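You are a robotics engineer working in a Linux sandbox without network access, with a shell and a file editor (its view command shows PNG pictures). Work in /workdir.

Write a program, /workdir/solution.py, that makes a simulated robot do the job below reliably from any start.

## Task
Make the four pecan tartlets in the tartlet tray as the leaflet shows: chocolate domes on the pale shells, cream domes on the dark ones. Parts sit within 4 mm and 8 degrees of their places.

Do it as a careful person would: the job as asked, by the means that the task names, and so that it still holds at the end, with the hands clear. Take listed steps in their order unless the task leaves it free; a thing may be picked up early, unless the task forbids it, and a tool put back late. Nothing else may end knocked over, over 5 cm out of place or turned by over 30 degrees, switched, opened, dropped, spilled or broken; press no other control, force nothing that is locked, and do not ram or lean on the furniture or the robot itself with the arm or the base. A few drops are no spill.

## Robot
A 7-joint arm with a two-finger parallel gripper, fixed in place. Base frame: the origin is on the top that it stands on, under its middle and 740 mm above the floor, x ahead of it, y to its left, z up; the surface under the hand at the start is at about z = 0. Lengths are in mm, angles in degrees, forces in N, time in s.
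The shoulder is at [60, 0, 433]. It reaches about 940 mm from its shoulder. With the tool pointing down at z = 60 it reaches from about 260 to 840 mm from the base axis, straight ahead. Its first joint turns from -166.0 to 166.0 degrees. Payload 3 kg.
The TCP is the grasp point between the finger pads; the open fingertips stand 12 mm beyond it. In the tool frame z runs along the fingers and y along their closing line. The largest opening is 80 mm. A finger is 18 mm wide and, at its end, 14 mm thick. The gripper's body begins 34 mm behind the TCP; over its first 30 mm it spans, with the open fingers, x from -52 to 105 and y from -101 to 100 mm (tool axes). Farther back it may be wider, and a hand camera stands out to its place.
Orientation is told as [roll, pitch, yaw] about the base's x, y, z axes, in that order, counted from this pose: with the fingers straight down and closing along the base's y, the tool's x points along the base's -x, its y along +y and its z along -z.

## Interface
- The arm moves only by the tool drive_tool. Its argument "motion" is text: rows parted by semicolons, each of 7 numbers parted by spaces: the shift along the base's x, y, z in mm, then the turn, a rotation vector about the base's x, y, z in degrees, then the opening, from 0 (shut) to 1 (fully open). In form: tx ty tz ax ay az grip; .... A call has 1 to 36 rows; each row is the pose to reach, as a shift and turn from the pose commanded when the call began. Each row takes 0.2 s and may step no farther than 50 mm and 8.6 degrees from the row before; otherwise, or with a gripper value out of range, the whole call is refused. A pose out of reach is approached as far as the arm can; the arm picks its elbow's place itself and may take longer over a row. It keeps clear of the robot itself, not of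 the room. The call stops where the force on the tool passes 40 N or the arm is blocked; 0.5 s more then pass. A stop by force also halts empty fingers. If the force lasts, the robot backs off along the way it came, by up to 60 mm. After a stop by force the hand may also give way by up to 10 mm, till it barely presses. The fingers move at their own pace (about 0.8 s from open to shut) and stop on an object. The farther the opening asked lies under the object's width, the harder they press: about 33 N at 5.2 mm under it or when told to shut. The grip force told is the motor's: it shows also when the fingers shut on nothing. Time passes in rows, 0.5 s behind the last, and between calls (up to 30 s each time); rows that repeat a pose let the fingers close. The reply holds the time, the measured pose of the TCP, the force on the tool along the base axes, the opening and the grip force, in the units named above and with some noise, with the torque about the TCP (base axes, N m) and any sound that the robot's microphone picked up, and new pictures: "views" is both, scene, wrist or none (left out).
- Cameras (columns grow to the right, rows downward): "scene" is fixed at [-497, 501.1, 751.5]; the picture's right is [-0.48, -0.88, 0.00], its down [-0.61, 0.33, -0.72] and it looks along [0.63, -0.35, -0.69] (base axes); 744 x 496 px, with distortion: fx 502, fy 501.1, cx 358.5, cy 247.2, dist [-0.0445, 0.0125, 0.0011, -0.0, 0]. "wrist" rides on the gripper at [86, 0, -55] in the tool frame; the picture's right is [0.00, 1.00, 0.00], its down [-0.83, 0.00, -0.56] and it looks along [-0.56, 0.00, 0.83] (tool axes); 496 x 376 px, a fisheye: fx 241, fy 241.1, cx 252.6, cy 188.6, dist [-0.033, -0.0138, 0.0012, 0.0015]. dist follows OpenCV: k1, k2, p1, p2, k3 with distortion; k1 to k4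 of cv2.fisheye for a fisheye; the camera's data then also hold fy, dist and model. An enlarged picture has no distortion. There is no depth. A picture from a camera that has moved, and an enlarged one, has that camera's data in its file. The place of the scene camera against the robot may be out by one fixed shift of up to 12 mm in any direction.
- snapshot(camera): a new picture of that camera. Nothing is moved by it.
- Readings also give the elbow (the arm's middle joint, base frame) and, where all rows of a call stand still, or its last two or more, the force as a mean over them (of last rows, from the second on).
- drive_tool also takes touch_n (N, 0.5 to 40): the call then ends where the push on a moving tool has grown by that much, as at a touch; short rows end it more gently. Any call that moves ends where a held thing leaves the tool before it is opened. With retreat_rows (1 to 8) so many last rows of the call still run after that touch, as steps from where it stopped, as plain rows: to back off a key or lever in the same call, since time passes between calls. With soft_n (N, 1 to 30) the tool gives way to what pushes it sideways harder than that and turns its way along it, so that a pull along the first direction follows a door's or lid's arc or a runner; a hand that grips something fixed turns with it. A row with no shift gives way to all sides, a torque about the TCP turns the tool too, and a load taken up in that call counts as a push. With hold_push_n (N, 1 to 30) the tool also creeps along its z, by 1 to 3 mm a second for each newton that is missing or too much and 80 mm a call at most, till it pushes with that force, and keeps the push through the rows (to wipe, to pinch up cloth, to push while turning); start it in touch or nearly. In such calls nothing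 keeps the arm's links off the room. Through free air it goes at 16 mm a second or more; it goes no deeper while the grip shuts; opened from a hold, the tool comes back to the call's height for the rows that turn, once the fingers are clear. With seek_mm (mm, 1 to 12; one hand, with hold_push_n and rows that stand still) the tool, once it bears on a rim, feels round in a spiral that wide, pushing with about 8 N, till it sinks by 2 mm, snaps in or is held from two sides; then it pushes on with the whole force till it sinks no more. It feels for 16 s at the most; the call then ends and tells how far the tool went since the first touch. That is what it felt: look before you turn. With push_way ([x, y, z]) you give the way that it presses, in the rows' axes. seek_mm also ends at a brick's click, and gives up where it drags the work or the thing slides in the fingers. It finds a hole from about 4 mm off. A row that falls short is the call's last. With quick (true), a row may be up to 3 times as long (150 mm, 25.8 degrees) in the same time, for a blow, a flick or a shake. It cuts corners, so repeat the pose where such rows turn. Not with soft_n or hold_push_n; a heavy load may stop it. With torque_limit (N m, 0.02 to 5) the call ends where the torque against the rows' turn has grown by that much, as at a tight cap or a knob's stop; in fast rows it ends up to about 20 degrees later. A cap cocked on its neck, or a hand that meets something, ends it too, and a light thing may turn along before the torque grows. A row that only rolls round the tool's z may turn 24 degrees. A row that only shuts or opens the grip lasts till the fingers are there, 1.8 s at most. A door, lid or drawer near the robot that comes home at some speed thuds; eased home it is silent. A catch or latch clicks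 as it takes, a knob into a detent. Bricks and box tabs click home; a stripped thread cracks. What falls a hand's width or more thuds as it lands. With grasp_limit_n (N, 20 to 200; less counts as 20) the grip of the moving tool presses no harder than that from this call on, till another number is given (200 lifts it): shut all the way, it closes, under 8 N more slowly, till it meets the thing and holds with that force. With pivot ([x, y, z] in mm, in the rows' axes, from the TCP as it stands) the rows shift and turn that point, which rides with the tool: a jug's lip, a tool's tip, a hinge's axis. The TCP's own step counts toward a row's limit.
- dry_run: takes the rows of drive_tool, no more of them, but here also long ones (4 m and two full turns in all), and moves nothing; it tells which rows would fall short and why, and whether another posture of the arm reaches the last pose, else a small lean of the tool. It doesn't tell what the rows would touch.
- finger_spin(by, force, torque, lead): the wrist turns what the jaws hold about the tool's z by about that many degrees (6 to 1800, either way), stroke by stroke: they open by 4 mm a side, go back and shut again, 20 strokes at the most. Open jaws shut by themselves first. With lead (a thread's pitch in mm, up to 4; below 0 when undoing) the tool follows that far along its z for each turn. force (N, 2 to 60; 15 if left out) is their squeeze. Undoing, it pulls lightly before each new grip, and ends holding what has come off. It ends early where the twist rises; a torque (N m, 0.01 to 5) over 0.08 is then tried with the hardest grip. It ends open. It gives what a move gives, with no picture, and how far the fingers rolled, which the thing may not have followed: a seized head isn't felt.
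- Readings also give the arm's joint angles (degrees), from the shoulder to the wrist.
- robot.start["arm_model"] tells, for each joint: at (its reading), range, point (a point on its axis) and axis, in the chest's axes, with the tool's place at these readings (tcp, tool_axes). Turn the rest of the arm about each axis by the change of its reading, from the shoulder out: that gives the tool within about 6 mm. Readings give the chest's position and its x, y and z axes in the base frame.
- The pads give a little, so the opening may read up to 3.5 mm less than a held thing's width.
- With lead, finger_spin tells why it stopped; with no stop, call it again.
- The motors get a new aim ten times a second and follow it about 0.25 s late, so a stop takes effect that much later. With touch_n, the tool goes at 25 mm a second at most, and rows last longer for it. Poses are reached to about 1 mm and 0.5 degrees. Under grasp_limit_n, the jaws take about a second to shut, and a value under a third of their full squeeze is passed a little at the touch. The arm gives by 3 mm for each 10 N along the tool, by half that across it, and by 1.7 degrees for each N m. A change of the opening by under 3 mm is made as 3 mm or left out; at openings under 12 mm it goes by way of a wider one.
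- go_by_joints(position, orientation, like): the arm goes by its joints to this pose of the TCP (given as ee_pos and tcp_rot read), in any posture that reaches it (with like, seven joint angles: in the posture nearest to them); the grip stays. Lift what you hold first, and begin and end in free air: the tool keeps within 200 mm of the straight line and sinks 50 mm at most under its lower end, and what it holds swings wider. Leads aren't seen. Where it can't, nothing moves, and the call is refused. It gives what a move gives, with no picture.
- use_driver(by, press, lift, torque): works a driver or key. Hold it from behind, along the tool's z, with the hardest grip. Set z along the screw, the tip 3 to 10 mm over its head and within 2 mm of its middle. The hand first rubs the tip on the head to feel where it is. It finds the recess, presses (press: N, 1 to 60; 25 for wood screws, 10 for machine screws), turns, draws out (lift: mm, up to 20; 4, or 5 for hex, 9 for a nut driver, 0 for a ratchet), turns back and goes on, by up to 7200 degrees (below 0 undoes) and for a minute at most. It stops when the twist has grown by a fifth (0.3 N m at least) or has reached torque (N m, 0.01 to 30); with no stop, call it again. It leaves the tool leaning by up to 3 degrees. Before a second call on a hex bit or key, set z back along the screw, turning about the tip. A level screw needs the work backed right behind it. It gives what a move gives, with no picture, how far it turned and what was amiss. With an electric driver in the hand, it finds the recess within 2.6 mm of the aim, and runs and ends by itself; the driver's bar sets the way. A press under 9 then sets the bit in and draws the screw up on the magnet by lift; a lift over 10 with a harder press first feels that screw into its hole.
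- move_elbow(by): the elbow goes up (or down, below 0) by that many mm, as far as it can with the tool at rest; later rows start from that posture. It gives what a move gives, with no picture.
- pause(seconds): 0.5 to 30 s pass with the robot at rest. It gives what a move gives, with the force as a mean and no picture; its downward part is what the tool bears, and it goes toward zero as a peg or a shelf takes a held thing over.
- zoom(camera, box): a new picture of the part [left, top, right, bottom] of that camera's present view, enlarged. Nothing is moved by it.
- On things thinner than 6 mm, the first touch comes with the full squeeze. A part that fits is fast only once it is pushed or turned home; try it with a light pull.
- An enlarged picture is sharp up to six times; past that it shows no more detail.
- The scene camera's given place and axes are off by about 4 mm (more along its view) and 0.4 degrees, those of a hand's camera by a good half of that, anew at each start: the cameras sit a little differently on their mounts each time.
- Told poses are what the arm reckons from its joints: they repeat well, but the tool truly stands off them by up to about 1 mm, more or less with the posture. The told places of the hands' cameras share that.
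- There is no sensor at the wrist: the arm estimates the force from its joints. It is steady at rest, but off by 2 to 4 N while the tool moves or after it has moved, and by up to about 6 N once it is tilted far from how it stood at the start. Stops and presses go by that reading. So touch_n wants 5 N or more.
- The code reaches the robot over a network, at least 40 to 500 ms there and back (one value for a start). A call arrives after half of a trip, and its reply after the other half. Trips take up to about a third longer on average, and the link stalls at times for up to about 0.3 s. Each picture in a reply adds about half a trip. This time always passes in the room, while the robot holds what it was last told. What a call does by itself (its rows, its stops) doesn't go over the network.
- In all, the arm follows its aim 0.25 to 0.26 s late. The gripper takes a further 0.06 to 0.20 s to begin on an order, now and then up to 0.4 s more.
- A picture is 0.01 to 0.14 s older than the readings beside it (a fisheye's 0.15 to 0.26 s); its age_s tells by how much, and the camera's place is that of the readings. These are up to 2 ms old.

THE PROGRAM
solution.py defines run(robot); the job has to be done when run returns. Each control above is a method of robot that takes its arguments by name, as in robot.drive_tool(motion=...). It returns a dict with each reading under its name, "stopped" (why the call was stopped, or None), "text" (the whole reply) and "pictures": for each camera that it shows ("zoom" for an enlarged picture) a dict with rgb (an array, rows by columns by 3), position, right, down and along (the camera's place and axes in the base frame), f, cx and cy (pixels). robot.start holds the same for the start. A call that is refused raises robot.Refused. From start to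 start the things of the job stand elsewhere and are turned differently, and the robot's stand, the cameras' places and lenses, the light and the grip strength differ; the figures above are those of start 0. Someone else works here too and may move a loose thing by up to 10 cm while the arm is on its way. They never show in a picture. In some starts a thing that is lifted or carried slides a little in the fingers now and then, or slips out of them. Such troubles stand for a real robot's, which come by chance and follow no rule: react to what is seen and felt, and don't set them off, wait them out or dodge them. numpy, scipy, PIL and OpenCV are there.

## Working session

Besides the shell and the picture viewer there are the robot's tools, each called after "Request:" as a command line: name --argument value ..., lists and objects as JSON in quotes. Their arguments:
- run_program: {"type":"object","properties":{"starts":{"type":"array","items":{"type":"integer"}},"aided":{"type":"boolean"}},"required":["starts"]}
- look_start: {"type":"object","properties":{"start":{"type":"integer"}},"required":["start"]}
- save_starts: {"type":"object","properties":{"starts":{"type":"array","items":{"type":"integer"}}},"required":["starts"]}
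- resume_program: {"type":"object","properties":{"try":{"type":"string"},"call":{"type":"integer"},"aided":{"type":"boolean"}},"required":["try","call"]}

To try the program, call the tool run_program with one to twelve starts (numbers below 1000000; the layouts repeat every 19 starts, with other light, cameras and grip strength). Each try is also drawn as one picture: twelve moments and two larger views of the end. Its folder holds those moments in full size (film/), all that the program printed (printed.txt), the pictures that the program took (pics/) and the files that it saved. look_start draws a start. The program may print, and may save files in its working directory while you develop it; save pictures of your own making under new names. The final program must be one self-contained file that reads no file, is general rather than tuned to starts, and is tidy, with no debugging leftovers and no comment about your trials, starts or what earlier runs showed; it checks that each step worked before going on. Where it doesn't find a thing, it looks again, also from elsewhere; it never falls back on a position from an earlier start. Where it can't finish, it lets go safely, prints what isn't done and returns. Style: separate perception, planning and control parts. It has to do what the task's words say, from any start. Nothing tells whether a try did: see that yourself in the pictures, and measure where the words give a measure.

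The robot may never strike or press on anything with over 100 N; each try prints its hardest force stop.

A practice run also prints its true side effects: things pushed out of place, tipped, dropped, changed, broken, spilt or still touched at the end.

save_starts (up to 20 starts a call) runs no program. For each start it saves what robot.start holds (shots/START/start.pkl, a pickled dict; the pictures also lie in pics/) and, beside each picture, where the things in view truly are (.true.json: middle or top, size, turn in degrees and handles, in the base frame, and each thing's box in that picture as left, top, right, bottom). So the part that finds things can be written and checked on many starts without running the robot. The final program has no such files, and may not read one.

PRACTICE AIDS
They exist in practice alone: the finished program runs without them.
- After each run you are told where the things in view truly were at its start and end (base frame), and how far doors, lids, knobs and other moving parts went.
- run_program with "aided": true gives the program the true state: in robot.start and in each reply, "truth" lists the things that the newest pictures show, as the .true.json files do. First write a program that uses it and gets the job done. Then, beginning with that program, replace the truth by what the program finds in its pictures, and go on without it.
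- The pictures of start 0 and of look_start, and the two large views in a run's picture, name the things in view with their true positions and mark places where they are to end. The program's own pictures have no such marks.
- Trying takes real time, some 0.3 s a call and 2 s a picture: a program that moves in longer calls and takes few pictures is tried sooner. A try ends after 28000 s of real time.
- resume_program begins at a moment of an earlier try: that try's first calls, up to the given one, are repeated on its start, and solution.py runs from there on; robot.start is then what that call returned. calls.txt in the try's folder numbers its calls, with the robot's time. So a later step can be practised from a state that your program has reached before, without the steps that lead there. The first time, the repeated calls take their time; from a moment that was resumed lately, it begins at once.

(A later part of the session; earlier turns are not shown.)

```bash
cd /workdir && cat dev/p0_head.py && cat dev/p3_job.py
```

```text
"""Assemble four pecan tartlets in the tartlet tray, in the order of the leaflet.

Lengths are in mm, angles in degrees and forces in N, in the robot's base frame.
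The parts of this file: models of the things, perception, planning, control, and the job.
"""
import copy
import itertools
from dataclasses import dataclass, field, replace

import cv2
import numpy as np
from scipy import ndimage
from scipy.linalg import block_diag
from scipy.optimize import least_squares
from scipy.spatial.transform import Rotation

# ----------------------------------------------------------------------------------------------
# Geometry and models of the things
# ----------------------------------------------------------------------------------------------

UP = np.array([0.0, 0.0, 1.0])
TOOL_DOWN = np.diag([-1.0, 1.0, -1.0])


def unit(vectors):
    return vectors / np.maximum(np.linalg.norm(vectors, axis=-1, keepdims=True), 1e-9)


def turn(axes, angles):
    return Rotation.from_euler(axes, angles, degrees=True).as_matrix()


def angle_between(a, b):
    return np.degrees(np.arccos(np.clip(np.sum(unit(a) * unit(b), axis=-1), -1, 1)))


def circle(count):
    angles = np.arange(count) * 2 * np.pi / count
    return np.stack([np.cos(angles), np.sin(angles), np.zeros(count)], axis=1)


class Pose:
    """A rigid placement: origin p and axes R (as columns)."""

    def __init__(self, p=(0, 0, 0), R=None):
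        self.p = np.array(p, float)
        self.R = np.eye(3) if R is None else np.array(R, float)

    def __matmul__(self, other):
        return Pose(self.apply(other.p), self.R @ other.R)

    def apply(self, points):
        return np.asarray(points, float) @ self.R.T + self.p

    def local(self, points):
        return (np.asarray(points, float) - self.p) @ self.R

    def inverse(self):
        return Pose(-self.p @ self.R, self.R.T)

    def shifted(self, shift):
        return Pose(self.p + shift, self.R)

    def nudged(self, step):
        """The pose after a shift step[:3] and a turn step[3:] about its own origin."""
        return Pose(self.p + step[:3], Rotation.from_rotvec(step[3:], degrees=True).as_matrix() @ self.R)

    def swung(self, pivot, rotation):
        """The pose after a turn, given as a rotation vector, about a point."""
        return Pose(pivot).nudged(np.r_[0, 0, 0, rotation]) @ self.shifted(-pivot)

    def step_to(self, other):
        return np.r_[other.p - self.p, Rotation.from_matrix(other.R @ self.R.T).as_rotvec(degrees=True)]

    def distance(self, other):
        return float(np.linalg.norm(other.p - self.p))

    def angle(self, other):
        return float(np.linalg.norm(self.step_to(other)[3:]))

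    @property
    def tilt(self):
        return float(angle_between(self.R[:, 2], UP))

    @property
    def yaw(self):
        return float(np.degrees(np.arctan2(self.R[1, 0], self.R[0, 0])))


def upright(p, yaw=0.0):
    return Pose(p, turn("z", yaw))


class Box:
    """A block between two corners in the frame of a pose."""

    def __init__(self, low, high, pose=None):
        low, high = np.minimum(low, high), np.maximum(low, high)
        self.pose = (pose or Pose()) @ Pose((low + high) / 2)
        self.half = (high - low) / 2

    def distance(self, points):
        beyond = np.abs(self.pose.local(points)) - self.half
        return np.linalg.norm(np.maximum(beyond, 0), axis=-1) + np.minimum(beyond.max(axis=-1), 0)

    def hides(self, eye, points):
        start = self.pose.local(eye)
        way = self.pose.local(points) - start
        way = np.where(np.abs(way) < 1e-6, 1e-6, way)
        a, b = (-self.half - start) / way, (self.half - start) / way
        enter, leave = np.minimum(a, b).max(axis=-1), np.maximum(a, b).min(axis=-1)
        return (enter < leave) & (enter < 1) & (leave > 0)


class Column:
    """An upright cylinder that stands on the table."""

    def __init__(self, centre, radius, top):
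        self.centre, self.radius, self.top = np.array(centre[:2], float), radius, top

    def distance(self, points):
        side = np.linalg.norm(points[..., :2] - self.centre, axis=-1) - self.radius
        above = points[..., 2] - self.top
        return np.hypot(np.maximum(side, 0), np.maximum(above, 0)) + np.minimum(np.maximum(side, above), 0)

    def hides(self, eye, points):
        way = points - eye
        low = np.clip((self.top - eye[2]) / np.minimum(way[..., 2], -1e-6), 0, None)
        nearest = way[..., :2] @ (self.centre - eye[:2]) / np.maximum(np.sum(way[..., :2] ** 2, axis=-1), 1e-6)
        share = np.clip(nearest, np.minimum(low, 1), 1)[..., None]
        return (low < 1) & (np.linalg.norm(eye[:2] + share * way[..., :2] - self.centre, axis=-1) < self.radius)


class Solid:
    """A convex part whose origin is the middle of its underside.

    It is given by round rings (radius, height) or by blunt ovals (half length, half width, height),
    and may bear marks on its top.
    """

    def __init__(self, rings, edge, bluntness=0.0, marks=None):
        self.marks, self.backdrops = marks, []
        self.round = len(rings[0]) == 2
        self.radius = max(ring[0] for ring in rings)
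        self.height = rings[-1][-1]
        self.edge = np.array(edge, float)
        section = np.sign(circle(60)) * np.abs(circle(60)) ** (1 - bluntness)
        self.points = np.vstack([section * [ring[0], ring[-2], 0] + ring[-1] * UP for ring in rings])

    def against(self, backdrops):
        """The same solid with other edges where blocks show behind it: (block, edge), the farthest first."""
        other = copy.copy(self)
        other.backdrops = backdrops
        return other

    def edges(self, eye, points):
        """The edge to expect at points just outside the silhouette."""
        edges, behind = np.broadcast_to(self.edge, points.shape), points + 80 * unit(points - eye)
        for block, edge in self.backdrops:
            edges = np.where(block.hides(eye, behind)[..., None], edge, edges)
        return edges

    def silhouette(self, eye):
        """Points round the solid as seen from an eye in its frame, and the directions along and out at each."""
        along = unit(self.points.mean(axis=0) - eye)
        right = unit(np.cross(along, np.eye(3)[np.argmin(np.abs(along))]))
        plane = np.array([right, np.cross(along, right)])
        rays = self.points - eye
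        flat = rays @ plane.T / (rays @ along)[:, None]
        hull = cv2.convexHull(np.float32(flat * 1000), returnPoints=False)[:, 0]
        hull = np.r_[hull, hull[0]]
        length = np.r_[0, np.cumsum(np.linalg.norm(np.diff(flat[hull], axis=0), axis=1))]
        at = np.linspace(0, length[-1], 96, endpoint=False)
        points = np.stack([np.interp(at, length, column) for column in self.points[hull].T], axis=1)
        tangents = np.roll(points, -1, axis=0) - np.roll(points, 1, axis=0)
        out = unit(np.cross(tangents, points - eye))
        return points, tangents, out * np.sign(np.sum(out * (points - self.points.mean(axis=0)), axis=1))[:, None]

    def outline(self, pose, eye):
        """The silhouette and the marks that show, with the edge to expect at each point."""
        points, tangents, out = self.silhouette(pose.local(eye))
        outline = points, tangents, out, self.edges(eye, pose.apply(points + 0.5 * out))
        if self.marks and angle_between(pose.local(eye) - self.height / 2 * UP, UP) < 50:
            return [np.concatenate(pair) for pair in zip(outline, self.marks)]
        return outline


class Drawing:
    """Flat convex patches, each given by its corners and by how its colour differs from that around it."""

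    def __init__(self, patches, spacing):
        rows = []
        for corners, edge in patches:
            corners = np.array(corners, float)
            for a, b in zip(corners, np.roll(corners, -1, axis=0)):
                out = unit(np.cross(b - a, UP))
                out *= np.sign(out @ (a - corners.mean(axis=0)))
                shares = np.linspace(0, 1, int(np.linalg.norm(b - a) / spacing) + 2)[1:-1]
                rows += [(a + share * (b - a), b - a, out, edge) for share in shares]
        self.samples = [np.array(column, float) for column in zip(*rows)]

    def outline(self, pose, eye):
        return self.samples


def rectangle(left, right, near, far, z=0.0):
    return [(left, near, z), (right, near, z), (right, far, z), (left, far, z)]


# Colours are (log brightness, log red over blue, log green over magenta). An edge is told by weights
# on the colour just inside less the colour just outside.
TRAY_HALF = (90.0, 101.0)
TRAY_TOP = 15.0
TRAY_COLOUR = (-0.55, -0.5, 0.15)
WELLS = ((-45, 56), (45, 56), (-45, -34), (45, -34))
BRIDGE_WIDTH = 41.0  # as two fingers feel it that stand in neighbouring wells


class TrayShape(Drawing):
    """The tray's top: its rim, its wells and its label, which lies along the side at -y."""

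    def __init__(self):
        x, y = TRAY_HALF
        super().__init__([(rectangle(-x, x, -y, y, TRAY_TOP), (0, -1.5, 2.0)),
                          (rectangle(-80.4, 80.4, -96.5, -73.7, TRAY_TOP), (0.5, 1.0, -1.0))]
                         + [((*well, TRAY_TOP) + 27.5 * circle(26), (-1.0, 0, 0)) for well in WELLS], spacing=6)

    def outline(self, pose, eye):
        """Without the stretches of the rim where a side of the tray shows."""
        points, _, out, _ = self.samples
        on_rim = np.any(np.abs(points[:, :2]) > np.array(TRAY_HALF) - 0.1, axis=1)
        clear = ~on_rim | (np.sum(out * (pose.local(eye) - points), axis=1) < 0)
        return [column[clear] for column in self.samples]


@dataclass(frozen=True, eq=False)
class Kind:
    name: str
    shape: Solid
    colour: tuple       # against the table
    patch: float        # radius of the patch of that colour
    spread: tuple       # of the colour and of that radius, from view to view
    grips: tuple        # (turn of the closing line from the part's y, width between the pads)
    tip_height: float   # of the fingertips over the part's underside
    hold_height: float  # of the line where the pads bear
    seat: float         # height of the underside in the finished tartlet
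    tip_limit: float    # how far over the seat the fingertips have to stay


SHELL_RINGS = [(23.3, 0), (28.1, 18), (28.1, 19)]
FILLING_RINGS = [(20.3, 0), (23.8, 13.5), (22.6, 15)]
DOME_RINGS = [(20.4, 0), (21.1, 1), (21.1, 9), (20.7, 11), (20.3, 13), (19, 15), (17.6, 16.5), (13, 18)]
GLOSSY_DOME_RINGS = [(radius - 0.4, height) for radius, height in DOME_RINGS]  # its rim mirrors the backdrop
PECAN_RINGS = [(13.8, 7.7, 0), (15.7, 9.7, 2), (16.3, 10, 4.5), (14.5, 9.5, 7), (11.3, 5.3, 9), (8.8, 2.4, 10)]
PECAN_RIDGE = [np.array(column, float) for column in zip(*(
    ((x, 2.3 * side, 7.3), (1, 0, 0), (0, side, 0), (0.6, 0, 0)) for x in range(-11, 12, 2) for side in (-1, 1)))]

SHELL = dict(grips=((0, 57),), tip_height=10.5, hold_height=18, seat=7.5, tip_limit=9)
DOME = dict(grips=((0, 42),), tip_height=3.5, hold_height=8, seat=26, tip_limit=2)
PALE_SHELL = Kind("pale shell", Solid(SHELL_RINGS, (0, 1.0, 0)),
                  (-0.39, 0.76, 0.10), 29.5, (0.28, 0.13, 0.025, 2.0), **SHELL)
DARK_SHELL = Kind("dark shell", Solid(SHELL_RINGS, (-0.4, 1.0, -1.5)),
                  (-1.22, 0.43, -0.09), 28.0, (0.25, 0.11, 0.025, 2.0), **SHELL)
FILLING = Kind("filling disc", Solid(FILLING_RINGS, (0, 1.0, 0)),
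               (-0.48, 0.92, 0.06), 24.5, (0.25, 0.19, 0.04, 2.0),
               grips=((0, 47.3),), tip_height=10, hold_height=14, seat=11.5, tip_limit=16)
CREAM_DOME = Kind("cream dome", Solid(DOME_RINGS, (0.3, 3.0, 3.0)),
                  (0.17, 0.20, 0.04), 19.6, (0.2, 0.055, 0.02, 2.2), **DOME)
CHOCOLATE_DOME = Kind("chocolate dome", Solid(GLOSSY_DOME_RINGS, (-0.8, 0, -2.0)),
                      (-1.0, 0.15, -0.08), 17.0, (0.22, 0.07, 0.02, 3.2), **DOME)
PECAN = Kind("pecan half", Solid(PECAN_RINGS, (-0.3, 1.0, -1.5), 0.25, PECAN_RIDGE),
             (-1.0, 0.65, -0.13), 11.0, (0.25, 0.13, 0.028, 2.0),
             grips=((0, 20.4), (90, 32.8)), tip_height=0.8, hold_height=4, seat=44, tip_limit=0.8)
KINDS = (PALE_SHELL, DARK_SHELL, FILLING, CREAM_DOME, CHOCOLATE_DOME, PECAN)

# The leaflet's tartlets, from the bottom up, by their wells in the tray's frame; pecans lie along its x.
DARK_TARTLET = (DARK_SHELL, FILLING, CREAM_DOME, PECAN)
PALE_TARTLET = (PALE_SHELL, FILLING, CHOCOLATE_DOME, PECAN)
LAYERS = len(DARK_TARTLET)
RECIPE = dict(zip(WELLS, (DARK_TARTLET, PALE_TARTLET, PALE_TARTLET, DARK_TARTLET)))

TRAY = TrayShape()
BOARD_TOP = 6.0
RAIL_TOP = 14.0
RAIL_LENGTH = 300.0  # it bears the pecans, evenly spaced

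# The leaflet's frame lies on its sheet, in the middle of the lower edge, with y up the sheet.
LEAFLET_SLOPE = 60.0
LEAFLET_PANELS = (rectangle(80.5, 172.5, 16, 118.5),
                  [(-94.5, 48.5, 0), (6, 24.5, 0), (45.5, 99, 0), (-51, 120.5, 0)],
                  [(-197.5, 176, 0), (-131, 161, 0), (-104.5, 210.5, 0), (-170, 224.5, 0)])
LEAFLET = Drawing([(panel, (-0.3, -1.0, 1.0)) for panel in LEAFLET_PANELS], spacing=8)

# The robot's own stand: plate, pedestal, first link and post.
ARM_AXIS = np.array([60.0, 0.0, 0.0])
STAND = (Box((-200, -131, 70), (147.5, 216, 100)), Column((0, 0), 105, 70),
         Column(ARM_AXIS, 64, 480), Column((-160, 172), 32, 1500))
SELF_GUARD = Column(ARM_AXIS, 91, 200)  # where the robot will not take its hand


@dataclass(eq=False)
class Part:
    kind: Kind
    pose: Pose
    doubtful: bool = False
    face_down: bool = False
    correction: np.ndarray = None                 # the small shift and turn that it needs where it sits
    setbacks: list = field(default_factory=list)  # the tool's poses where a step with this part failed

    @property
    def middle(self):
        return self.pose.apply(self.kind.shape.height / 2 * UP)

    @property
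    def overturned(self):
        return self.face_down or self.pose.tilt > 60

    def rolled(self, angle):
        """The part's pose after a turn about its length."""
        return self.pose.swung(self.middle, angle * self.pose.R[:, 0])

    def column(self, wider=0.0, lower=0.0):
        top = self.pose.apply(self.kind.shape.points)[:, 2].max()
        return Column(self.middle, self.kind.shape.radius + wider, top - lower)


def leaflet_blocks(pose, narrower=0.0):
    foot, side = upright(pose.p, pose.yaw), 214 - narrower
    return [Box((-side, -2, -8), (side, 310, 4), pose), Box((-160, 70, 0), (160, 195, 110), foot)]


def azimuth(point):
    return np.degrees(np.arctan2(point[..., 1] - ARM_AXIS[1], point[..., 0] - ARM_AXIS[0]))


def reach(point):
    return np.linalg.norm((point - ARM_AXIS)[..., :2], axis=-1)


def around_arm(radius, angle, z):
    return ARM_AXIS + turn("z", angle) @ [radius, 0, z]



# ----------------------------------------------------------------------------------------------
# Control
# ----------------------------------------------------------------------------------------------

class Trouble(Exception):
    """A step did not work out."""


class OutOfReach(Trouble):
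< truncated lines 354-744 >
...raise Trouble(f"a {part.kind.name} {fault}")
        self.world.count_in(well, part)


class Handler:
    """Takes parts and sets them down."""

    def __init__(self, mover, scout):
        self.mover, self.scout = mover, scout
        self.arm, self.eyes, self.world, self.planner = mover.arm, scout.eyes, scout.world, mover.planner

    def grasps(self, part, targets):
        """Ways to take a part, for the first of the targets that any hold allows."""
        finer = self.planner.finer()
        for (planner, closer), target in itertools.product(((self.planner, 0), (finer, 0), (finer, 9)), targets):
            grasps = planner.grasps(self.arm.joints, part, self.world.obstacles(work_at=part.middle, closer=closer),
                                    target, self.world.obstacles(work_at=target.p))
            if grasps:
                return grasps
        raise OutOfReach(f"found no way to take a {part.kind.name}")

    def rolls(self, part):
        """Ways to roll an overturned part where it lies; one that is face down needs level ground for that."""
        if part.pose.tilt < 60 and (part.pose.tilt > 8 or part.pose.p[2] > BOARD_TOP + 4):
            return []
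        return self.planner.rolls(self.arm.joints, part, self.world.obstacles(work_at=part.middle))

    def take(self, part, view, plan):
        """Close the fingers on a part in one of the ways that a plan gives for it, and tell which."""
        name, views = part.kind.name, [view]
        for _ in range(3):
            planned, grasps = copy.copy(part), plan(part)
            grasp = grasps[self.mover.travel_to_one([grasp.joints for grasp in grasps])]
            views.append(self.eyes.of_part(part))
            self.scout.locate(part, views)
            if planned.pose.distance(part.pose) < 5 and planned.pose.angle(part.pose) < 6:
                break
        else:
            raise Trouble(f"the views of a {name} do not agree")
        self.arm.opening, self.mover.way_out = grasp.width + FINGER_PLAY, grasp.way
        goal, over = planned.pose @ grasp.hold, (part.kind.shape.height - part.kind.tip_height + 7) * grasp.way
        if self.arm.slide(goal.shifted(part.middle - planned.middle + over)) > 3:
            raise Trouble(f"could not come at a {name}")
        self.scout.locate(part, views + [self.eyes.of_part(part)])
        leeway = max(2.5, part.kind.shape.height - part.kind.tip_height - 3) if len(part.setbacks) > 1 else 2.5
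        if self.arm.slide(goal.shifted(part.middle - planned.middle), speed=10, feeling=True) > leeway:
            raise Trouble(f"the fingers met something at a {name}")
        if self.arm.stopped:
            self.arm.slide(self.arm.pose.shifted(0.8 * UP))
        if not self.arm.grip(grasp.width):
            self.arm.let_go()
            raise Trouble(f"the fingers missed a {name}")
        return grasp

    def roll(self, part, view):
        """Turn an overturned part upright. One that is face down is stood on its end and eased over that."""
        self.take(part, view, self.rolls)
        axis, floor = -self.arm.pose.R[:, 1], part.pose.apply(part.kind.shape.points)[:, 2].min()
        swung = self.arm.pose.swung(part.middle, ROLL_ANGLE * axis).shifted((floor - part.middle[2]) * UP)
        way = ROLL_OVER_END[0 if part.pose.tilt < 60 else -1:]
        onward = np.cross(axis, UP)
        poses = [swung.shifted(distance * onward + height * UP) for distance, height in way]
        self.arm.slide(self.arm.pose.shifted(16 * UP), speed=30)
        self.arm.slide(poses[0].shifted(7 * UP))
        for pose in poses:
            self.arm.slide(pose, speed=10, feeling=True)
        self.arm.let_go()
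        part.pose, part.face_down = upright([*(part.middle + 12 * onward)[:2], floor], part.pose.yaw), False
        self.mover.withdraw()

    def pick(self, part, targets):
        """Take a part, upright if it can be turned where it lies, in a hold with which it can go on one of the targets."""
        view = self.scout.confirm(part)
        for _ in range(2):
            if part.overturned and self.rolls(part):
                self.roll(part, view)
                view = self.scout.confirm(part)
        grasp = self.take(part, view, lambda part: self.grasps(part, targets))
        pose = self.arm.pose.inverse() @ part.pose
        self.mover.load = Load(part, pose.shifted([0, -pose.apply(part.kind.hold_height * UP)[1], 0]), grasp.width)
        self.world.loose.remove(part)
        if part.pose.tilt < 1 and part.pose.p[2] <= BOARD_TOP:
            self.world.vacated.append(part.pose)
        self.mover.rise()
        self.watch_load()

    def nudge(self, part, correction, target):
        """Lift a part just off its seat, and shift it by the correction that it was seen to need."""
        self.take(part, self.scout.confirm(part), lambda part: self.grasps(part, [target]))
        start = self.arm.pose
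        goal = start.swung(part.middle, correction[3:]).shifted(correction[:3])
        for pose in (start.shifted(3 * UP), goal.shifted(3 * UP), goal.shifted(0.5 * UP)):
            self.arm.slide(pose, speed=10, feeling=True)
        self.arm.let_go()
        part.pose = part.pose.nudged(correction)
        self.mover.withdraw()

    def watch_load(self):
        """See that the part is still in the fingers, and how it sits there now."""
        load, kind = self.mover.load, self.mover.load.part.kind
        view = self.eyes.of_part(Part(kind, self.arm.pose @ load.pose))
        tool = self.eyes.tool(view)
        guess = tool @ load.pose
        if load.markings is not None and np.corrcoef(load.markings, markings(view, kind.shape, guess))[0, 1] > 0.6:
            return
        fit = fit_load(view, kind.shape, guess, tool)
        felt = np.array_equal(self.arm.last_felt, self.arm.pose.p)
        if fit.support > (0.5 if felt else 0.7) and (felt or fit.pose.distance(guess) < 4):
            load.pose = tool.inverse() @ fit.pose
            load.markings = markings(view, kind.shape, fit.pose) if kind.shape.marks else None
        elif not felt:
            self.unload(self.world.fallen(Pose(self.arm.last_felt, guess.R)))
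            raise Trouble(f"a {kind.name} slipped out of the fingers")

    def unload(self, pose):
        part, self.mover.load = self.mover.load.part, None
        part.pose = pose
        self.world.loose.append(part)

    def release_pose(self, target):
        """The tool's pose, near the present one, that has the load over the target."""
        kind, hold = self.mover.load.part.kind, self.mover.load.hold
        yaw = (target.inverse() @ self.arm.pose @ hold.inverse()).yaw
        return target @ upright(release_height(kind, hold) * UP, yaw if kind.shape.round else 180 * round(yaw / 180)) @ hold

    def seatings(self, target):
        """Ways to set the load on a target; if none has it level, those that leave it tilted."""
        load = self.mover.load
        for slack in (6, 30):
            load.slack = slack
            seatings = self.planner.seatings(self.arm.joints, target, load.part.kind, load.hold, load.width,
                                             self.world.obstacles(work_at=target.p))
            if seatings:
                break
        return seatings

    def carry(self, target):
        """Bring the load over a target. Tells whether its hold allows that."""
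        for _ in range(3):
            seatings = self.seatings(target)
            if not seatings:
                return False
            try:
                self.mover.travel_to_one([seating.joints for seating in seatings])
            except OutOfReach:
                return False
            planned = self.release_pose(target)
            self.watch_load()
            if planned.distance(self.release_pose(target)) < 6 and planned.angle(self.release_pose(target)) < 7:
                break
        return True

    def set_down(self, target, leeway=4.0):
        """Lower the load on the target below it and let go."""
        goal = self.release_pose(target)
        self.arm.slide(Pose([*goal.p[:2], max(self.arm.pose.p[2], goal.p[2])], goal.R), speed=40)
        if self.arm.slide(goal, speed=12, feeling=True) > leeway:
            self.mover.rise()
            raise Trouble(f"a {self.mover.load.part.kind.name} met something over its place")
        pose = self.arm.pose @ self.mover.load.pose
        self.arm.let_go()
        self.unload(upright([*pose.p[:2], target.p[2]], pose.yaw))
        self.mover.withdraw()

    def set_aside(self):
        """Put the load down on a spare place."""
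        kind = self.mover.load.part.kind
        place = next((place for place in self.world.spare_places(kind) if self.carry(place)), None)
        if place is None:
            raise Trouble(f"found no place for a {kind.name}")
        self.set_down(place, leeway=10)

    def slide_tray(self, shift):
        """Slide the tray over the table, with the fingers in two of its empty wells."""
        pinches = self.planner.pinches(self.arm.joints, self.world.bridges(), self.world.obstacles())
        goal = pinches[self.mover.travel_to_one([pinch.joints for pinch in pinches])].hold
        self.arm.opening = BRIDGE_WIDTH + FINGER_PLAY
        self.arm.slide(goal)
        if self.arm.slide(goal.shifted(-7.5 * UP), speed=10, feeling=True) < 2.5:
            self.arm.set_fingers(BRIDGE_WIDTH)
            self.arm.slide(self.arm.pose.shifted(shift), speed=20)
            self.arm.let_go()
        self.mover.withdraw()
        self.scout.find_tray_again()


class Job:
    """Works through the leaflet, and goes over a step again where it did not work out."""

    TRIES_PER_LAYER = 12

    def __init__(self, robot):
        self.arm, self.world = Arm(robot), World()
        self.eyes = Eyes(robot, self.arm, self.world)
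        self.mover = Mover(self.arm, self.world, Kinematics(robot.start))
        self.scout = Scout(self.mover, self.eyes, self.world)
        self.handler = Handler(self.mover, self.scout)
        self.tries = dict.fromkeys(itertools.product(WELLS, range(LAYERS)), 0)
        self.tray_tended = False

    def next_well(self):
        return next((well for well in self.world.open_wells()
                     if self.tries[well, self.world.layers[well]] < self.TRIES_PER_LAYER), None)

    def bring(self, well, part):
        """Bring a part onto the next seat of a well, by way of a spare place if one hold cannot do that."""
        if not self.mover.load:
            self.tend_tray()
            if not self.mover.planner.can_seat(self.arm.joints, self.world, well):
                raise OutOfReach(f"the seat of a {part.kind.name} is out of reach")
            self.handler.pick(part, [self.world.aim(well), *self.world.spare_places(part.kind)])
        if part.face_down or not self.handler.carry(self.world.aim(well)):
            self.handler.set_aside()
            return False
        self.scout.check_tray()
        self.handler.set_down(self.world.aim(well))
        return True

    def tend_tray(self):
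        """Slide the tray a little if it stands, or has been pushed to, where a seat is out of reach."""
        if not self.tray_tended or self.world.tray_pushed():
            shift = self.mover.planner.tray_shift(self.arm.joints, self.world)
            if shift is not None:
                self.attempt(self.handler.slide_tray, shift)
            self.world.tray_home, self.tray_tended = self.world.tray.p, True

    def add_layer(self, well, part):
        """A part that sits in its well a little amiss and cannot be taken again is left as it is."""
        in_well = not self.mover.load and self.world.well_at(part.middle) == well
        correction, part.correction = part.correction, None
        try:
            if in_well and correction is not None:
                self.handler.nudge(part, correction, self.world.aim(well))
            elif (not in_well or self.world.fault(well, part)) and not self.bring(well, part):
                return
            self.scout.inspect(well, part)
        except OutOfReach:
            if not in_well or self.mover.load or part.overturned or part.pose.distance(self.world.aim(well)) > 8:
                raise
            print(f"left as it is: a {part.kind.name}", self.world.fault(well, part) or "that could not be inspected")
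            self.world.count_in(well, part)

    def recover(self, part):
        """Get clear after a step has failed, and find the part again."""
        part.setbacks.append(self.arm.pose)
        if self.mover.load:
            self.handler.watch_load()
            return
        self.mover.withdraw()
        if part not in self.world.loose or not self.world.stack_at(part.middle):
            self.scout.search(part.kind, part.middle)

    def attempt(self, step, *arguments):
        try:
            step(*arguments)
        except (Trouble, self.arm.robot.Refused) as trouble:
            print(trouble)
            return False
        return True

    def build(self):
        while well := self.next_well():
            kind, load = self.world.next_kind(well), self.mover.load
            part = load.part if load else self.world.choose(well)
            self.tries[well, self.world.layers[well]] += 1 if part else 3
            if part is None:
                self.attempt(self.scout.search, kind, self.world.tray.p)
            elif part.kind is not kind:
                self.attempt(self.handler.set_aside)
            elif not self.attempt(self.add_layer, well, part) and not self.attempt(self.recover, part):
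                self.attempt(self.recover, part)

    def audit(self):
        """Look once more at the top of each tartlet; what is amiss counts as loose again."""
        for well in WELLS:
            if self.world.layers[well]:
                part = self.world.stack(well)[-1]
                self.world.layers[well] -= 1
                self.world.loose.append(part)
                self.attempt(self.scout.inspect, well, part)

    def leave(self):
        """Let go of everything and take the hand clear."""
        if self.mover.load and not self.attempt(self.handler.set_aside) and self.mover.load:
            self.arm.slide(self.arm.pose.shifted(-CARRY_LEVEL * UP), speed=15, feeling=True)
            self.mover.load = None
        self.mover.withdraw()
        if self.world.tray:
            self.mover.look_at(self.world.tray.p, 380)

    def work(self):
        self.scout.first_survey()
        any(self.attempt(self.scout.calibrate) for _ in range(3))
        for _ in range(3):
            self.build()
            self.audit()
            if not self.next_well():
                break

    def report(self):
        for well, count in self.world.layers.items():
            if count < LAYERS:
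                print(f"not done at the well {well}:", ", ".join(kind.name for kind in RECIPE[well][count:]))


def run(robot):
    job = Job(robot)
    try:
        job.attempt(job.work)
    finally:
        job.attempt(job.leave)
        job.report()
```

```bash
cd /workdir && sed -n 1,410p dev/p3_job.py
```

```text
# ----------------------------------------------------------------------------------------------
# Control
# ----------------------------------------------------------------------------------------------

class Trouble(Exception):
    """A step did not work out."""


class OutOfReach(Trouble):
    """The arm cannot get there."""


class Arm:
    """The robot's moves and its grip."""

    ROW_TIME = 0.2
    TOUCH = 8.0
    LIGHT_HOLD = 1.1

    def __init__(self, robot):
        self.robot = robot
        self.opening = FULLY_OPEN
        self.last_felt = None
        self._read(robot.start)

    def _read(self, reply):
        self.pose = Pose(reply["ee_pos"], turn("xyz", reply["tcp_rot"]) @ TOOL_DOWN)
        self.joints = np.array(reply["joint angles"], float)
        self.width, self.squeeze = reply["gripper_width"], reply["grip_force"]
        self.lost_touch = "left the tool" in (reply["stopped"] or "")
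        self.stopped = None if self.lost_touch else reply["stopped"]
        if self.squeeze > 0.35 or self.lost_touch:
            self.last_felt = self.pose.p

    def _drive(self, steps, **options):
        rows = [" ".join(f"{value:.4f}" for value in (*step, self.opening / FULLY_OPEN)) for step in steps]
        self._read(self.robot.drive_tool(motion="; ".join(rows), **options))

    def slide(self, goal, speed=80.0, feeling=False):
        """Move the tool straight to a near pose, if feeling only up to a touch. Tells how far it stays from it."""
        for _ in range(3):
            step = self.pose.step_to(goal)
            count = int(min(35, max(np.linalg.norm(step[:3]) / speed / self.ROW_TIME, np.linalg.norm(step[3:]) / 5) + 2))
            shares = (1 - np.cos(np.linspace(0, np.pi, count + 1)[1:])) / 2
            self._drive(np.outer(np.r_[shares, 1], step), **({"touch_n": self.TOUCH} if feeling else {}))
            if not self.lost_touch:
                break
        return self.pose.distance(goal)

    def swing(self, pose, joints):
        """Go to a pose by the joints. Tells whether the robot took the order."""
        orientation = Rotation.from_matrix(pose.R @ TOOL_DOWN).as_euler("xyz", degrees=True)
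        for _ in range(3):
            try:
                self._read(self.robot.go_by_joints(position=pose.p.tolist(), orientation=orientation.tolist(),
                                                   like=joints.tolist()))
            except self.robot.Refused:
                return False
            if not self.lost_touch:
                break
        return True

    def settle(self):
        self._read(self.robot.pause(seconds=0.5))

    def set_fingers(self, opening):
        self.opening = min(opening, FULLY_OPEN)
        self._drive(np.zeros((2, 6)))

    def resting_place(self):
        """The jaws rest only at whole millimetres from some origin. Find such a place near the present opening."""
        place = self.width
        for hop, step in ((4, 0.16), (0, 0.08), (4, 0.04)):
            self.set_fingers(place + hop + 0.5)
            place += step if self.width < self.opening else -step
        return place

    def grip(self, width):
        """Close by millimetres till the part is felt, for all the parts break or dent in a firm grip.

        Jaws that stall short of their order may squeeze with all their force, so each order lies as far
        over a resting place as it can.
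        """
        for limit in width - 0.6 - np.arange(5):
            self.set_fingers(width + 5)
            if self.squeeze > self.TOUCH:
                break
            place = self.resting_place()
            self.set_fingers(place - np.ceil(place - limit) + 0.39)
            if self.squeeze > self.LIGHT_HOLD:
                return True
        return False

    def let_go(self):
        self.set_fingers(self.width + 9)


class Eyes:
    """The hand camera."""

    def __init__(self, robot, arm, world):
        self.robot, self.arm, self.world = robot, arm, world
        self.lens = View(robot.start["pictures"]["wrist"], Pose(), [])
        self.on_tool = arm.pose.inverse() @ self.lens.told
        self.mount = Pose()

    def _view(self, picture, things):
        view = View(picture, self.mount, self.world.blocks() + things)
        view.blocks += hand_blocks(self.tool(view), self.arm.width)
        return view

    def tool(self, view):
        """Where the tool stood when the view was taken."""
        return view.told @ self.on_tool.inverse()

    def wide(self, things=()):
        """The whole view, with some low things counted as being in the way."""
        return self._view(self.robot.snapshot(camera="wrist")["pictures"]["wrist"], list(things))

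    def of_tray(self):
        return self.wide(self.world.columns(wider=2))

    def of_part(self, part):
        """An enlarged view of a part and what is round it."""
        camera = self.arm.pose @ self.on_tool
        pixels = self.lens.project(part.middle + (part.kind.shape.radius + 17) * circle(12) @ camera.R.T, camera)
        half = min(max(np.ptp(pixels, axis=0).max() / 2, 30), self.lens.size.min() / 2)
        middle = np.clip((pixels.min(axis=0) + pixels.max(axis=0)) / 2, half, self.lens.size - half)
        corner, side = np.int32(middle - half), int(2 * half)
        box = [int(value) for value in (*corner, *(corner + side))]
        picture = self.robot.zoom(camera="wrist", box=box)["pictures"]["zoom"]
        return self._view(picture, self.world.low_things(part.middle, wider=2))


@dataclass
class Load:
    """A part in the hand."""
    part: Part
    pose: Pose          # in the tool's frame
    width: float
    slack: float = 0.0  # how much of a tilt in the fingers is left for the part to settle by itself
    markings: np.ndarray = None

    def __post_init__(self):
        self.up = self.pose.R[:, 2]

    @property
    def hold(self):
        """The tool's pose in the frame that is to stand upright on a seat, with the part just over it."""
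        shape, up = self.part.kind.shape, self.pose.R[:, 2]
        back = unit(np.cross(up, self.up)) * min(angle_between(up, self.up), self.slack)
        frame = Pose(self.pose.apply(shape.height / 2 * UP), self.pose.R).nudged(np.r_[0, 0, 0, back])
        return (frame @ Pose(frame.local(self.pose.apply(shape.points))[:, 2].min() * UP)).inverse()


class Mover:
    """Takes the arm about on planned ways."""

    def __init__(self, arm, world, kinematics):
        self.arm, self.world, self.kinematics = arm, world, kinematics
        self.planner = Planner(kinematics)
        self.load = None
        self.way_out = UP  # from where the hand is at work, for each millimetre of height

    def body(self):
        if self.load:
            return Body(self.kinematics, self.load.width, load=self.load.pose, kind=self.load.part.kind)
        return Body(self.kinematics, FULLY_OPEN)

    def way(self):
        return self.world.obstacles(CARRY_LEVEL if self.load else EMPTY_LEVEL)

    def travel(self, goal, high=False):
        """Go to a posture along a clear way. Tells whether there is one."""
        route = self.planner.high_route if high else self.planner.route
        stops, self.way_out = route(self.arm.joints, goal, self.body(), self.way()), UP
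        for joints in stops or []:
            if not self.arm.swing(self.kinematics.pose(joints), joints):
                self.planner.refused.append(self.kinematics.pose(joints))
                return False
            if self.arm.stopped:
                raise Trouble(f"the arm was stopped on its way: {self.arm.stopped}")
        if stops:
            self.arm.settle()
        return stops is not None

    def travel_to_one(self, postures):
        """Go to the first of the postures that can be reached, and tell which."""
        for high in (False, True):
            waiting = list(range(min(len(postures), 80)))
            for _ in waiting[:12]:
                index = waiting[np.argmin(self.planner.doubt(np.array(postures)[waiting]).round(1))]
                if self.travel(postures[index], high):
                    return index
                waiting.remove(index)
        raise OutOfReach("found no way for the arm")

    def look_at(self, point, distance, apart_from=(), turned_from=()):
        self.travel_to_one(self.planner.lookouts(self.arm.joints, point, distance, self.body(), self.way(),
                                                 apart_from, turned_from))

    def tour(self, radius, shift):
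        """Stop at places round the robot from which the hand camera overlooks the table."""
        angles = np.clip(np.array(SURVEY_ANGLES) + shift, -110, 110)
        for angle in angles[::1 if abs(self.arm.joints[0] - angles[0]) < abs(self.arm.joints[0] - angles[-1]) else -1]:
            joints, _ = self.kinematics.postures([Pose(around_arm(radius, angle, SURVEY_HEIGHT), tool_axes(angle, -22))])
            if len(joints) and self.travel(joints[np.argmin(np.abs(joints[:, 4]))]):
                yield

    def rise(self):
        """Up, till the hand and its load are over the loose parts."""
        body = self.body()
        bottom = (body.centres(self.arm.joints[None])[0, :, 2] - body.radii).min()
        if bottom < 70:
            self.arm.slide(self.arm.pose.shifted(max(self.way().level + 5 - bottom, 18) * self.way_out), speed=50)

    def withdraw(self):
        """Take the empty hand off what it was at."""
        if self.arm.opening < FULLY_OPEN:
            if self.arm.squeeze > 0.35:
                self.arm.let_go()
            self.rise()
            self.arm.set_fingers(FULLY_OPEN)


# ----------------------------------------------------------------------------------------------
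# The job
# ----------------------------------------------------------------------------------------------

class Scout:
    """Keeps what is known of the table up to date."""

    def __init__(self, mover, eyes, world):
        self.mover, self.eyes, self.world = mover, eyes, world
        self.table = None
        self.tours = itertools.cycle(SURVEY_TOURS)

    def first_survey(self):
        """Find the leaflet, the tray and the parts."""
        arm = self.mover.arm
        arm.slide(Pose([*arm.pose.p[:2], SURVEY_HEIGHT], arm.pose.R), speed=120)
        views = []
        for _ in SURVEY_TOURS:
            views += [self.eyes.wide() for _ in self.mover.tour(*next(self.tours))]
            self.table = table_colour(views)
            self.world.leaflet = find_leaflet(views, self.table)
            if self.world.leaflet is None:
                continue
            for view in views:
                view.blocks += leaflet_blocks(self.world.leaflet)
            self.world.tray = find_tray(views, self.table)
            if self.world.tray:
                self.world.tray_home = self.world.tray.p
                self.note_parts(views, ARM_AXIS, 960)
                self.world.note_rail()
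                return
        raise Trouble("could not find the tray and the leaflet")

    def calibrate(self):
        """Find the camera's place on the hand from views of the tray with the hand turned all round."""
        views = []
        for _ in range(4):
            self.mover.look_at(self.world.tray.p, 250, turned_from=[self.eyes.tool(view) for view in views])
            views.append(self.eyes.of_tray())
        mount = find_mount(views, self.world.tray)
        if mount is None:
            self.find_tray_again()
            raise Trouble("the views of the tray do not agree")
        self.eyes.mount = mount
        self.check_tray()

    def survey_again(self):
        self.note_parts([self.eyes.wide() for _ in self.mover.tour(*next(self.tours))], ARM_AXIS, 960)

    def note_parts(self, views, centre, half):
        stacks = [part.column(wider=1.5) for part in self.world.stacked()]
        self.world.revise(find_parts(views, self.table, centre, half, stacks), views, centre, half)

    def search_near(self, point):
        self.mover.look_at(point, 300)
        view = self.eyes.wide()
        self.note_parts([view], point, 260)
        return view

    def comb(self, kind, points):
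        """Look round the first point, and then round all of them for as long as a part of a kind is missing."""
        places = np.vstack([points[0], self.world.hiding_places(np.array(points))])
        while len(places):
            place, places = places[0], places[1:]
            try:
                view = self.search_near(place)
            except OutOfReach:
                continue
            if not self.world.lacks(kind):
                break
            places = places[~view.shows(places) | (np.abs(places - place).max(axis=1) > 175)]

    def search_stack(self, well, kind):
        """Look for a part that may have fallen on a tartlet."""
        stack, part = self.world.stack(well), Part(kind, self.world.fallen(self.world.seat(well, 0)))
        self.mover.look_at(part.middle, 190)
        self.check_tray()
        view = self.eyes.of_part(replace(part, kind=stack[0].kind))
        fit = self.fit(part, [view], shift=9, tilt=10)
        twins = [layer for layer in stack if layer.kind.shape.height == kind.shape.height]
        if fit.support > 0.75 and fit.pose.p[2] < max(layer.column().top for layer in stack) + 10 and all(
                fit.pose.distance(twin.pose) > 7 and fit.support > self.fit(twin, [view], 2, 2).support for twin in twins):
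            part.pose = fit.pose
            self.world.loose.append(part)

    def search(self, kind, point):
        """Look round a point, then in the tray, then all over the table, till no part of a kind is missing."""
        self.comb(kind, [point])
        if self.world.lacks(kind):
            self.search_near(self.world.tray.p)
        for well in sorted(WELLS, key=lambda well: np.linalg.norm(self.world.seat(well, 0).p - point)):
            if self.world.lacks(kind) and self.world.layers[well]:
                self.search_stack(well, kind)
        if self.world.lacks(kind):
            self.survey_again()
        if self.world.lacks(kind):
            leaflet_ends = self.world.leaflet.apply([(-250, 0, 0), (250, 0, 0)])
            self.comb(kind, [point, *self.world.sightings, *leaflet_ends])

    def find_tray_again(self):
        self.mover.look_at(self.world.tray.p, 380)
        tray = find_tray([self.eyes.wide()], self.table)
        tray = tray or find_tray([self.eyes.wide() for _ in self.mover.tour(*next(self.tours))], self.table)
        if tray is None:
            raise Trouble("lost sight of the tray")
        self.world.move_tray(tray)

    def check_tray(self):
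        """The tray's place as the camera sees it from where it is now, if enough of it shows."""
        view, load = self.eyes.of_tray(), self.mover.load
        if load:
            side = load.part.kind.shape.radius + 3
            view.blocks.append(Box((-side, -side, 0), (side, side, 20), self.eyes.tool(view) @ load.pose))
        fit = fit_pose([view], TRAY, self.world.tray, np.array([4, 4, 3, 0.3, 0.3, 1]), spans=(8, 6, 4, 3, 2, 2))
        if fit.share < 0.08:
            return
        if fit.support < 0.55:
            self.find_tray_again()
            raise Trouble("the tray is not where it was")
        self.world.tray = upright([*fit.pose.p[:2], 0], fit.pose.yaw)

    def fit(self, part, views, shift, tilt):
        """Fit a part to close views, as it looks against what it lies on."""
        shape = shape_against(part.kind, self.world.backdrops(part.middle))
        if part.kind is PECAN:
            fit, part.face_down = fit_pecan(views, shape, part, shift, tilt)
        else:
            fit = fit_part(views, shape, part.pose, shift, tilt)
        if part.kind is FILLING and self.world.stack_at(part.middle) and lacks_speckles(views, fit.pose):
            return Fit(part.pose)
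        return replace(fit, pose=self.world.settled(replace(part, pose=fit.pose)))

    def confirm(self, part):
        """Look at a loose part and what lies round it before going for it, and give the close view."""
        self.mover.look_at(part.middle, 170, turned_from=part.setbacks)
        self.note_parts([self.eyes.wide()], part.middle, 180)
        view = self.eyes.of_part(part)
        try:
            self.locate(part, [view], 0.68 if part in self.world.loose else 0.85)
        except Trouble:
            self.world.disbelieve(part)
            raise
        self.world.loose = [other for other in self.world.loose if other.pose.distance(part.pose) > 15] + [part]
        return view

    def locate(self, part, views, support=0.4):
        """Bring a loose part's pose up to date with close views of it."""
        tilt = 1 if self.world.on_rail(part.middle) else 3 if self.world.stack_at(part.middle) else 10
        fit = self.fit(part, views, shift=6, tilt=tilt)
        if min(fit.latest, fit.merit) < support:
            raise Trouble(f"a {part.kind.name} is not where it was seen")
        part.pose = fit.pose

    def inspect(self, well, part):
        """Look down on a part that should be the next layer of a well, and count it if it sits there.

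        What seems amiss is looked at from a second side as well.
        """
        views = []
        for _ in range(2):
            self.mover.look_at(part.middle, 190, apart_from=[self.eyes.tool(view) for view in views])
            self.check_tray()
            views.append(self.eyes.of_part(part))
            views[-1].play /= 5
            fit = self.fit(part, views, shift=3, tilt=6)
            found = max(fit.latest, fit.support) > 0.6
            if found and not self.world.fault(well, replace(part, pose=fit.pose)):
                break
        part.pose = fit.pose
        if not found:
            self.world.loose.remove(part)
            raise Trouble(f"a {part.kind.name} is not on its seat")
        if fault := self.world.fault(well, part):
            part.correction = self.world.correction(well, part)
            raise Trouble(f"a {part.kind.name} {fault}")
        self.world.count_in(well, part)


class Handler:
    """Takes parts and sets them down."""

    def __init__(self, mover, scout):
        self.mover, self.scout = mover, scout
        self.arm, self.eyes, self.world, self.planner = mover.arm, scout.eyes, scout.world, mover.planner
```

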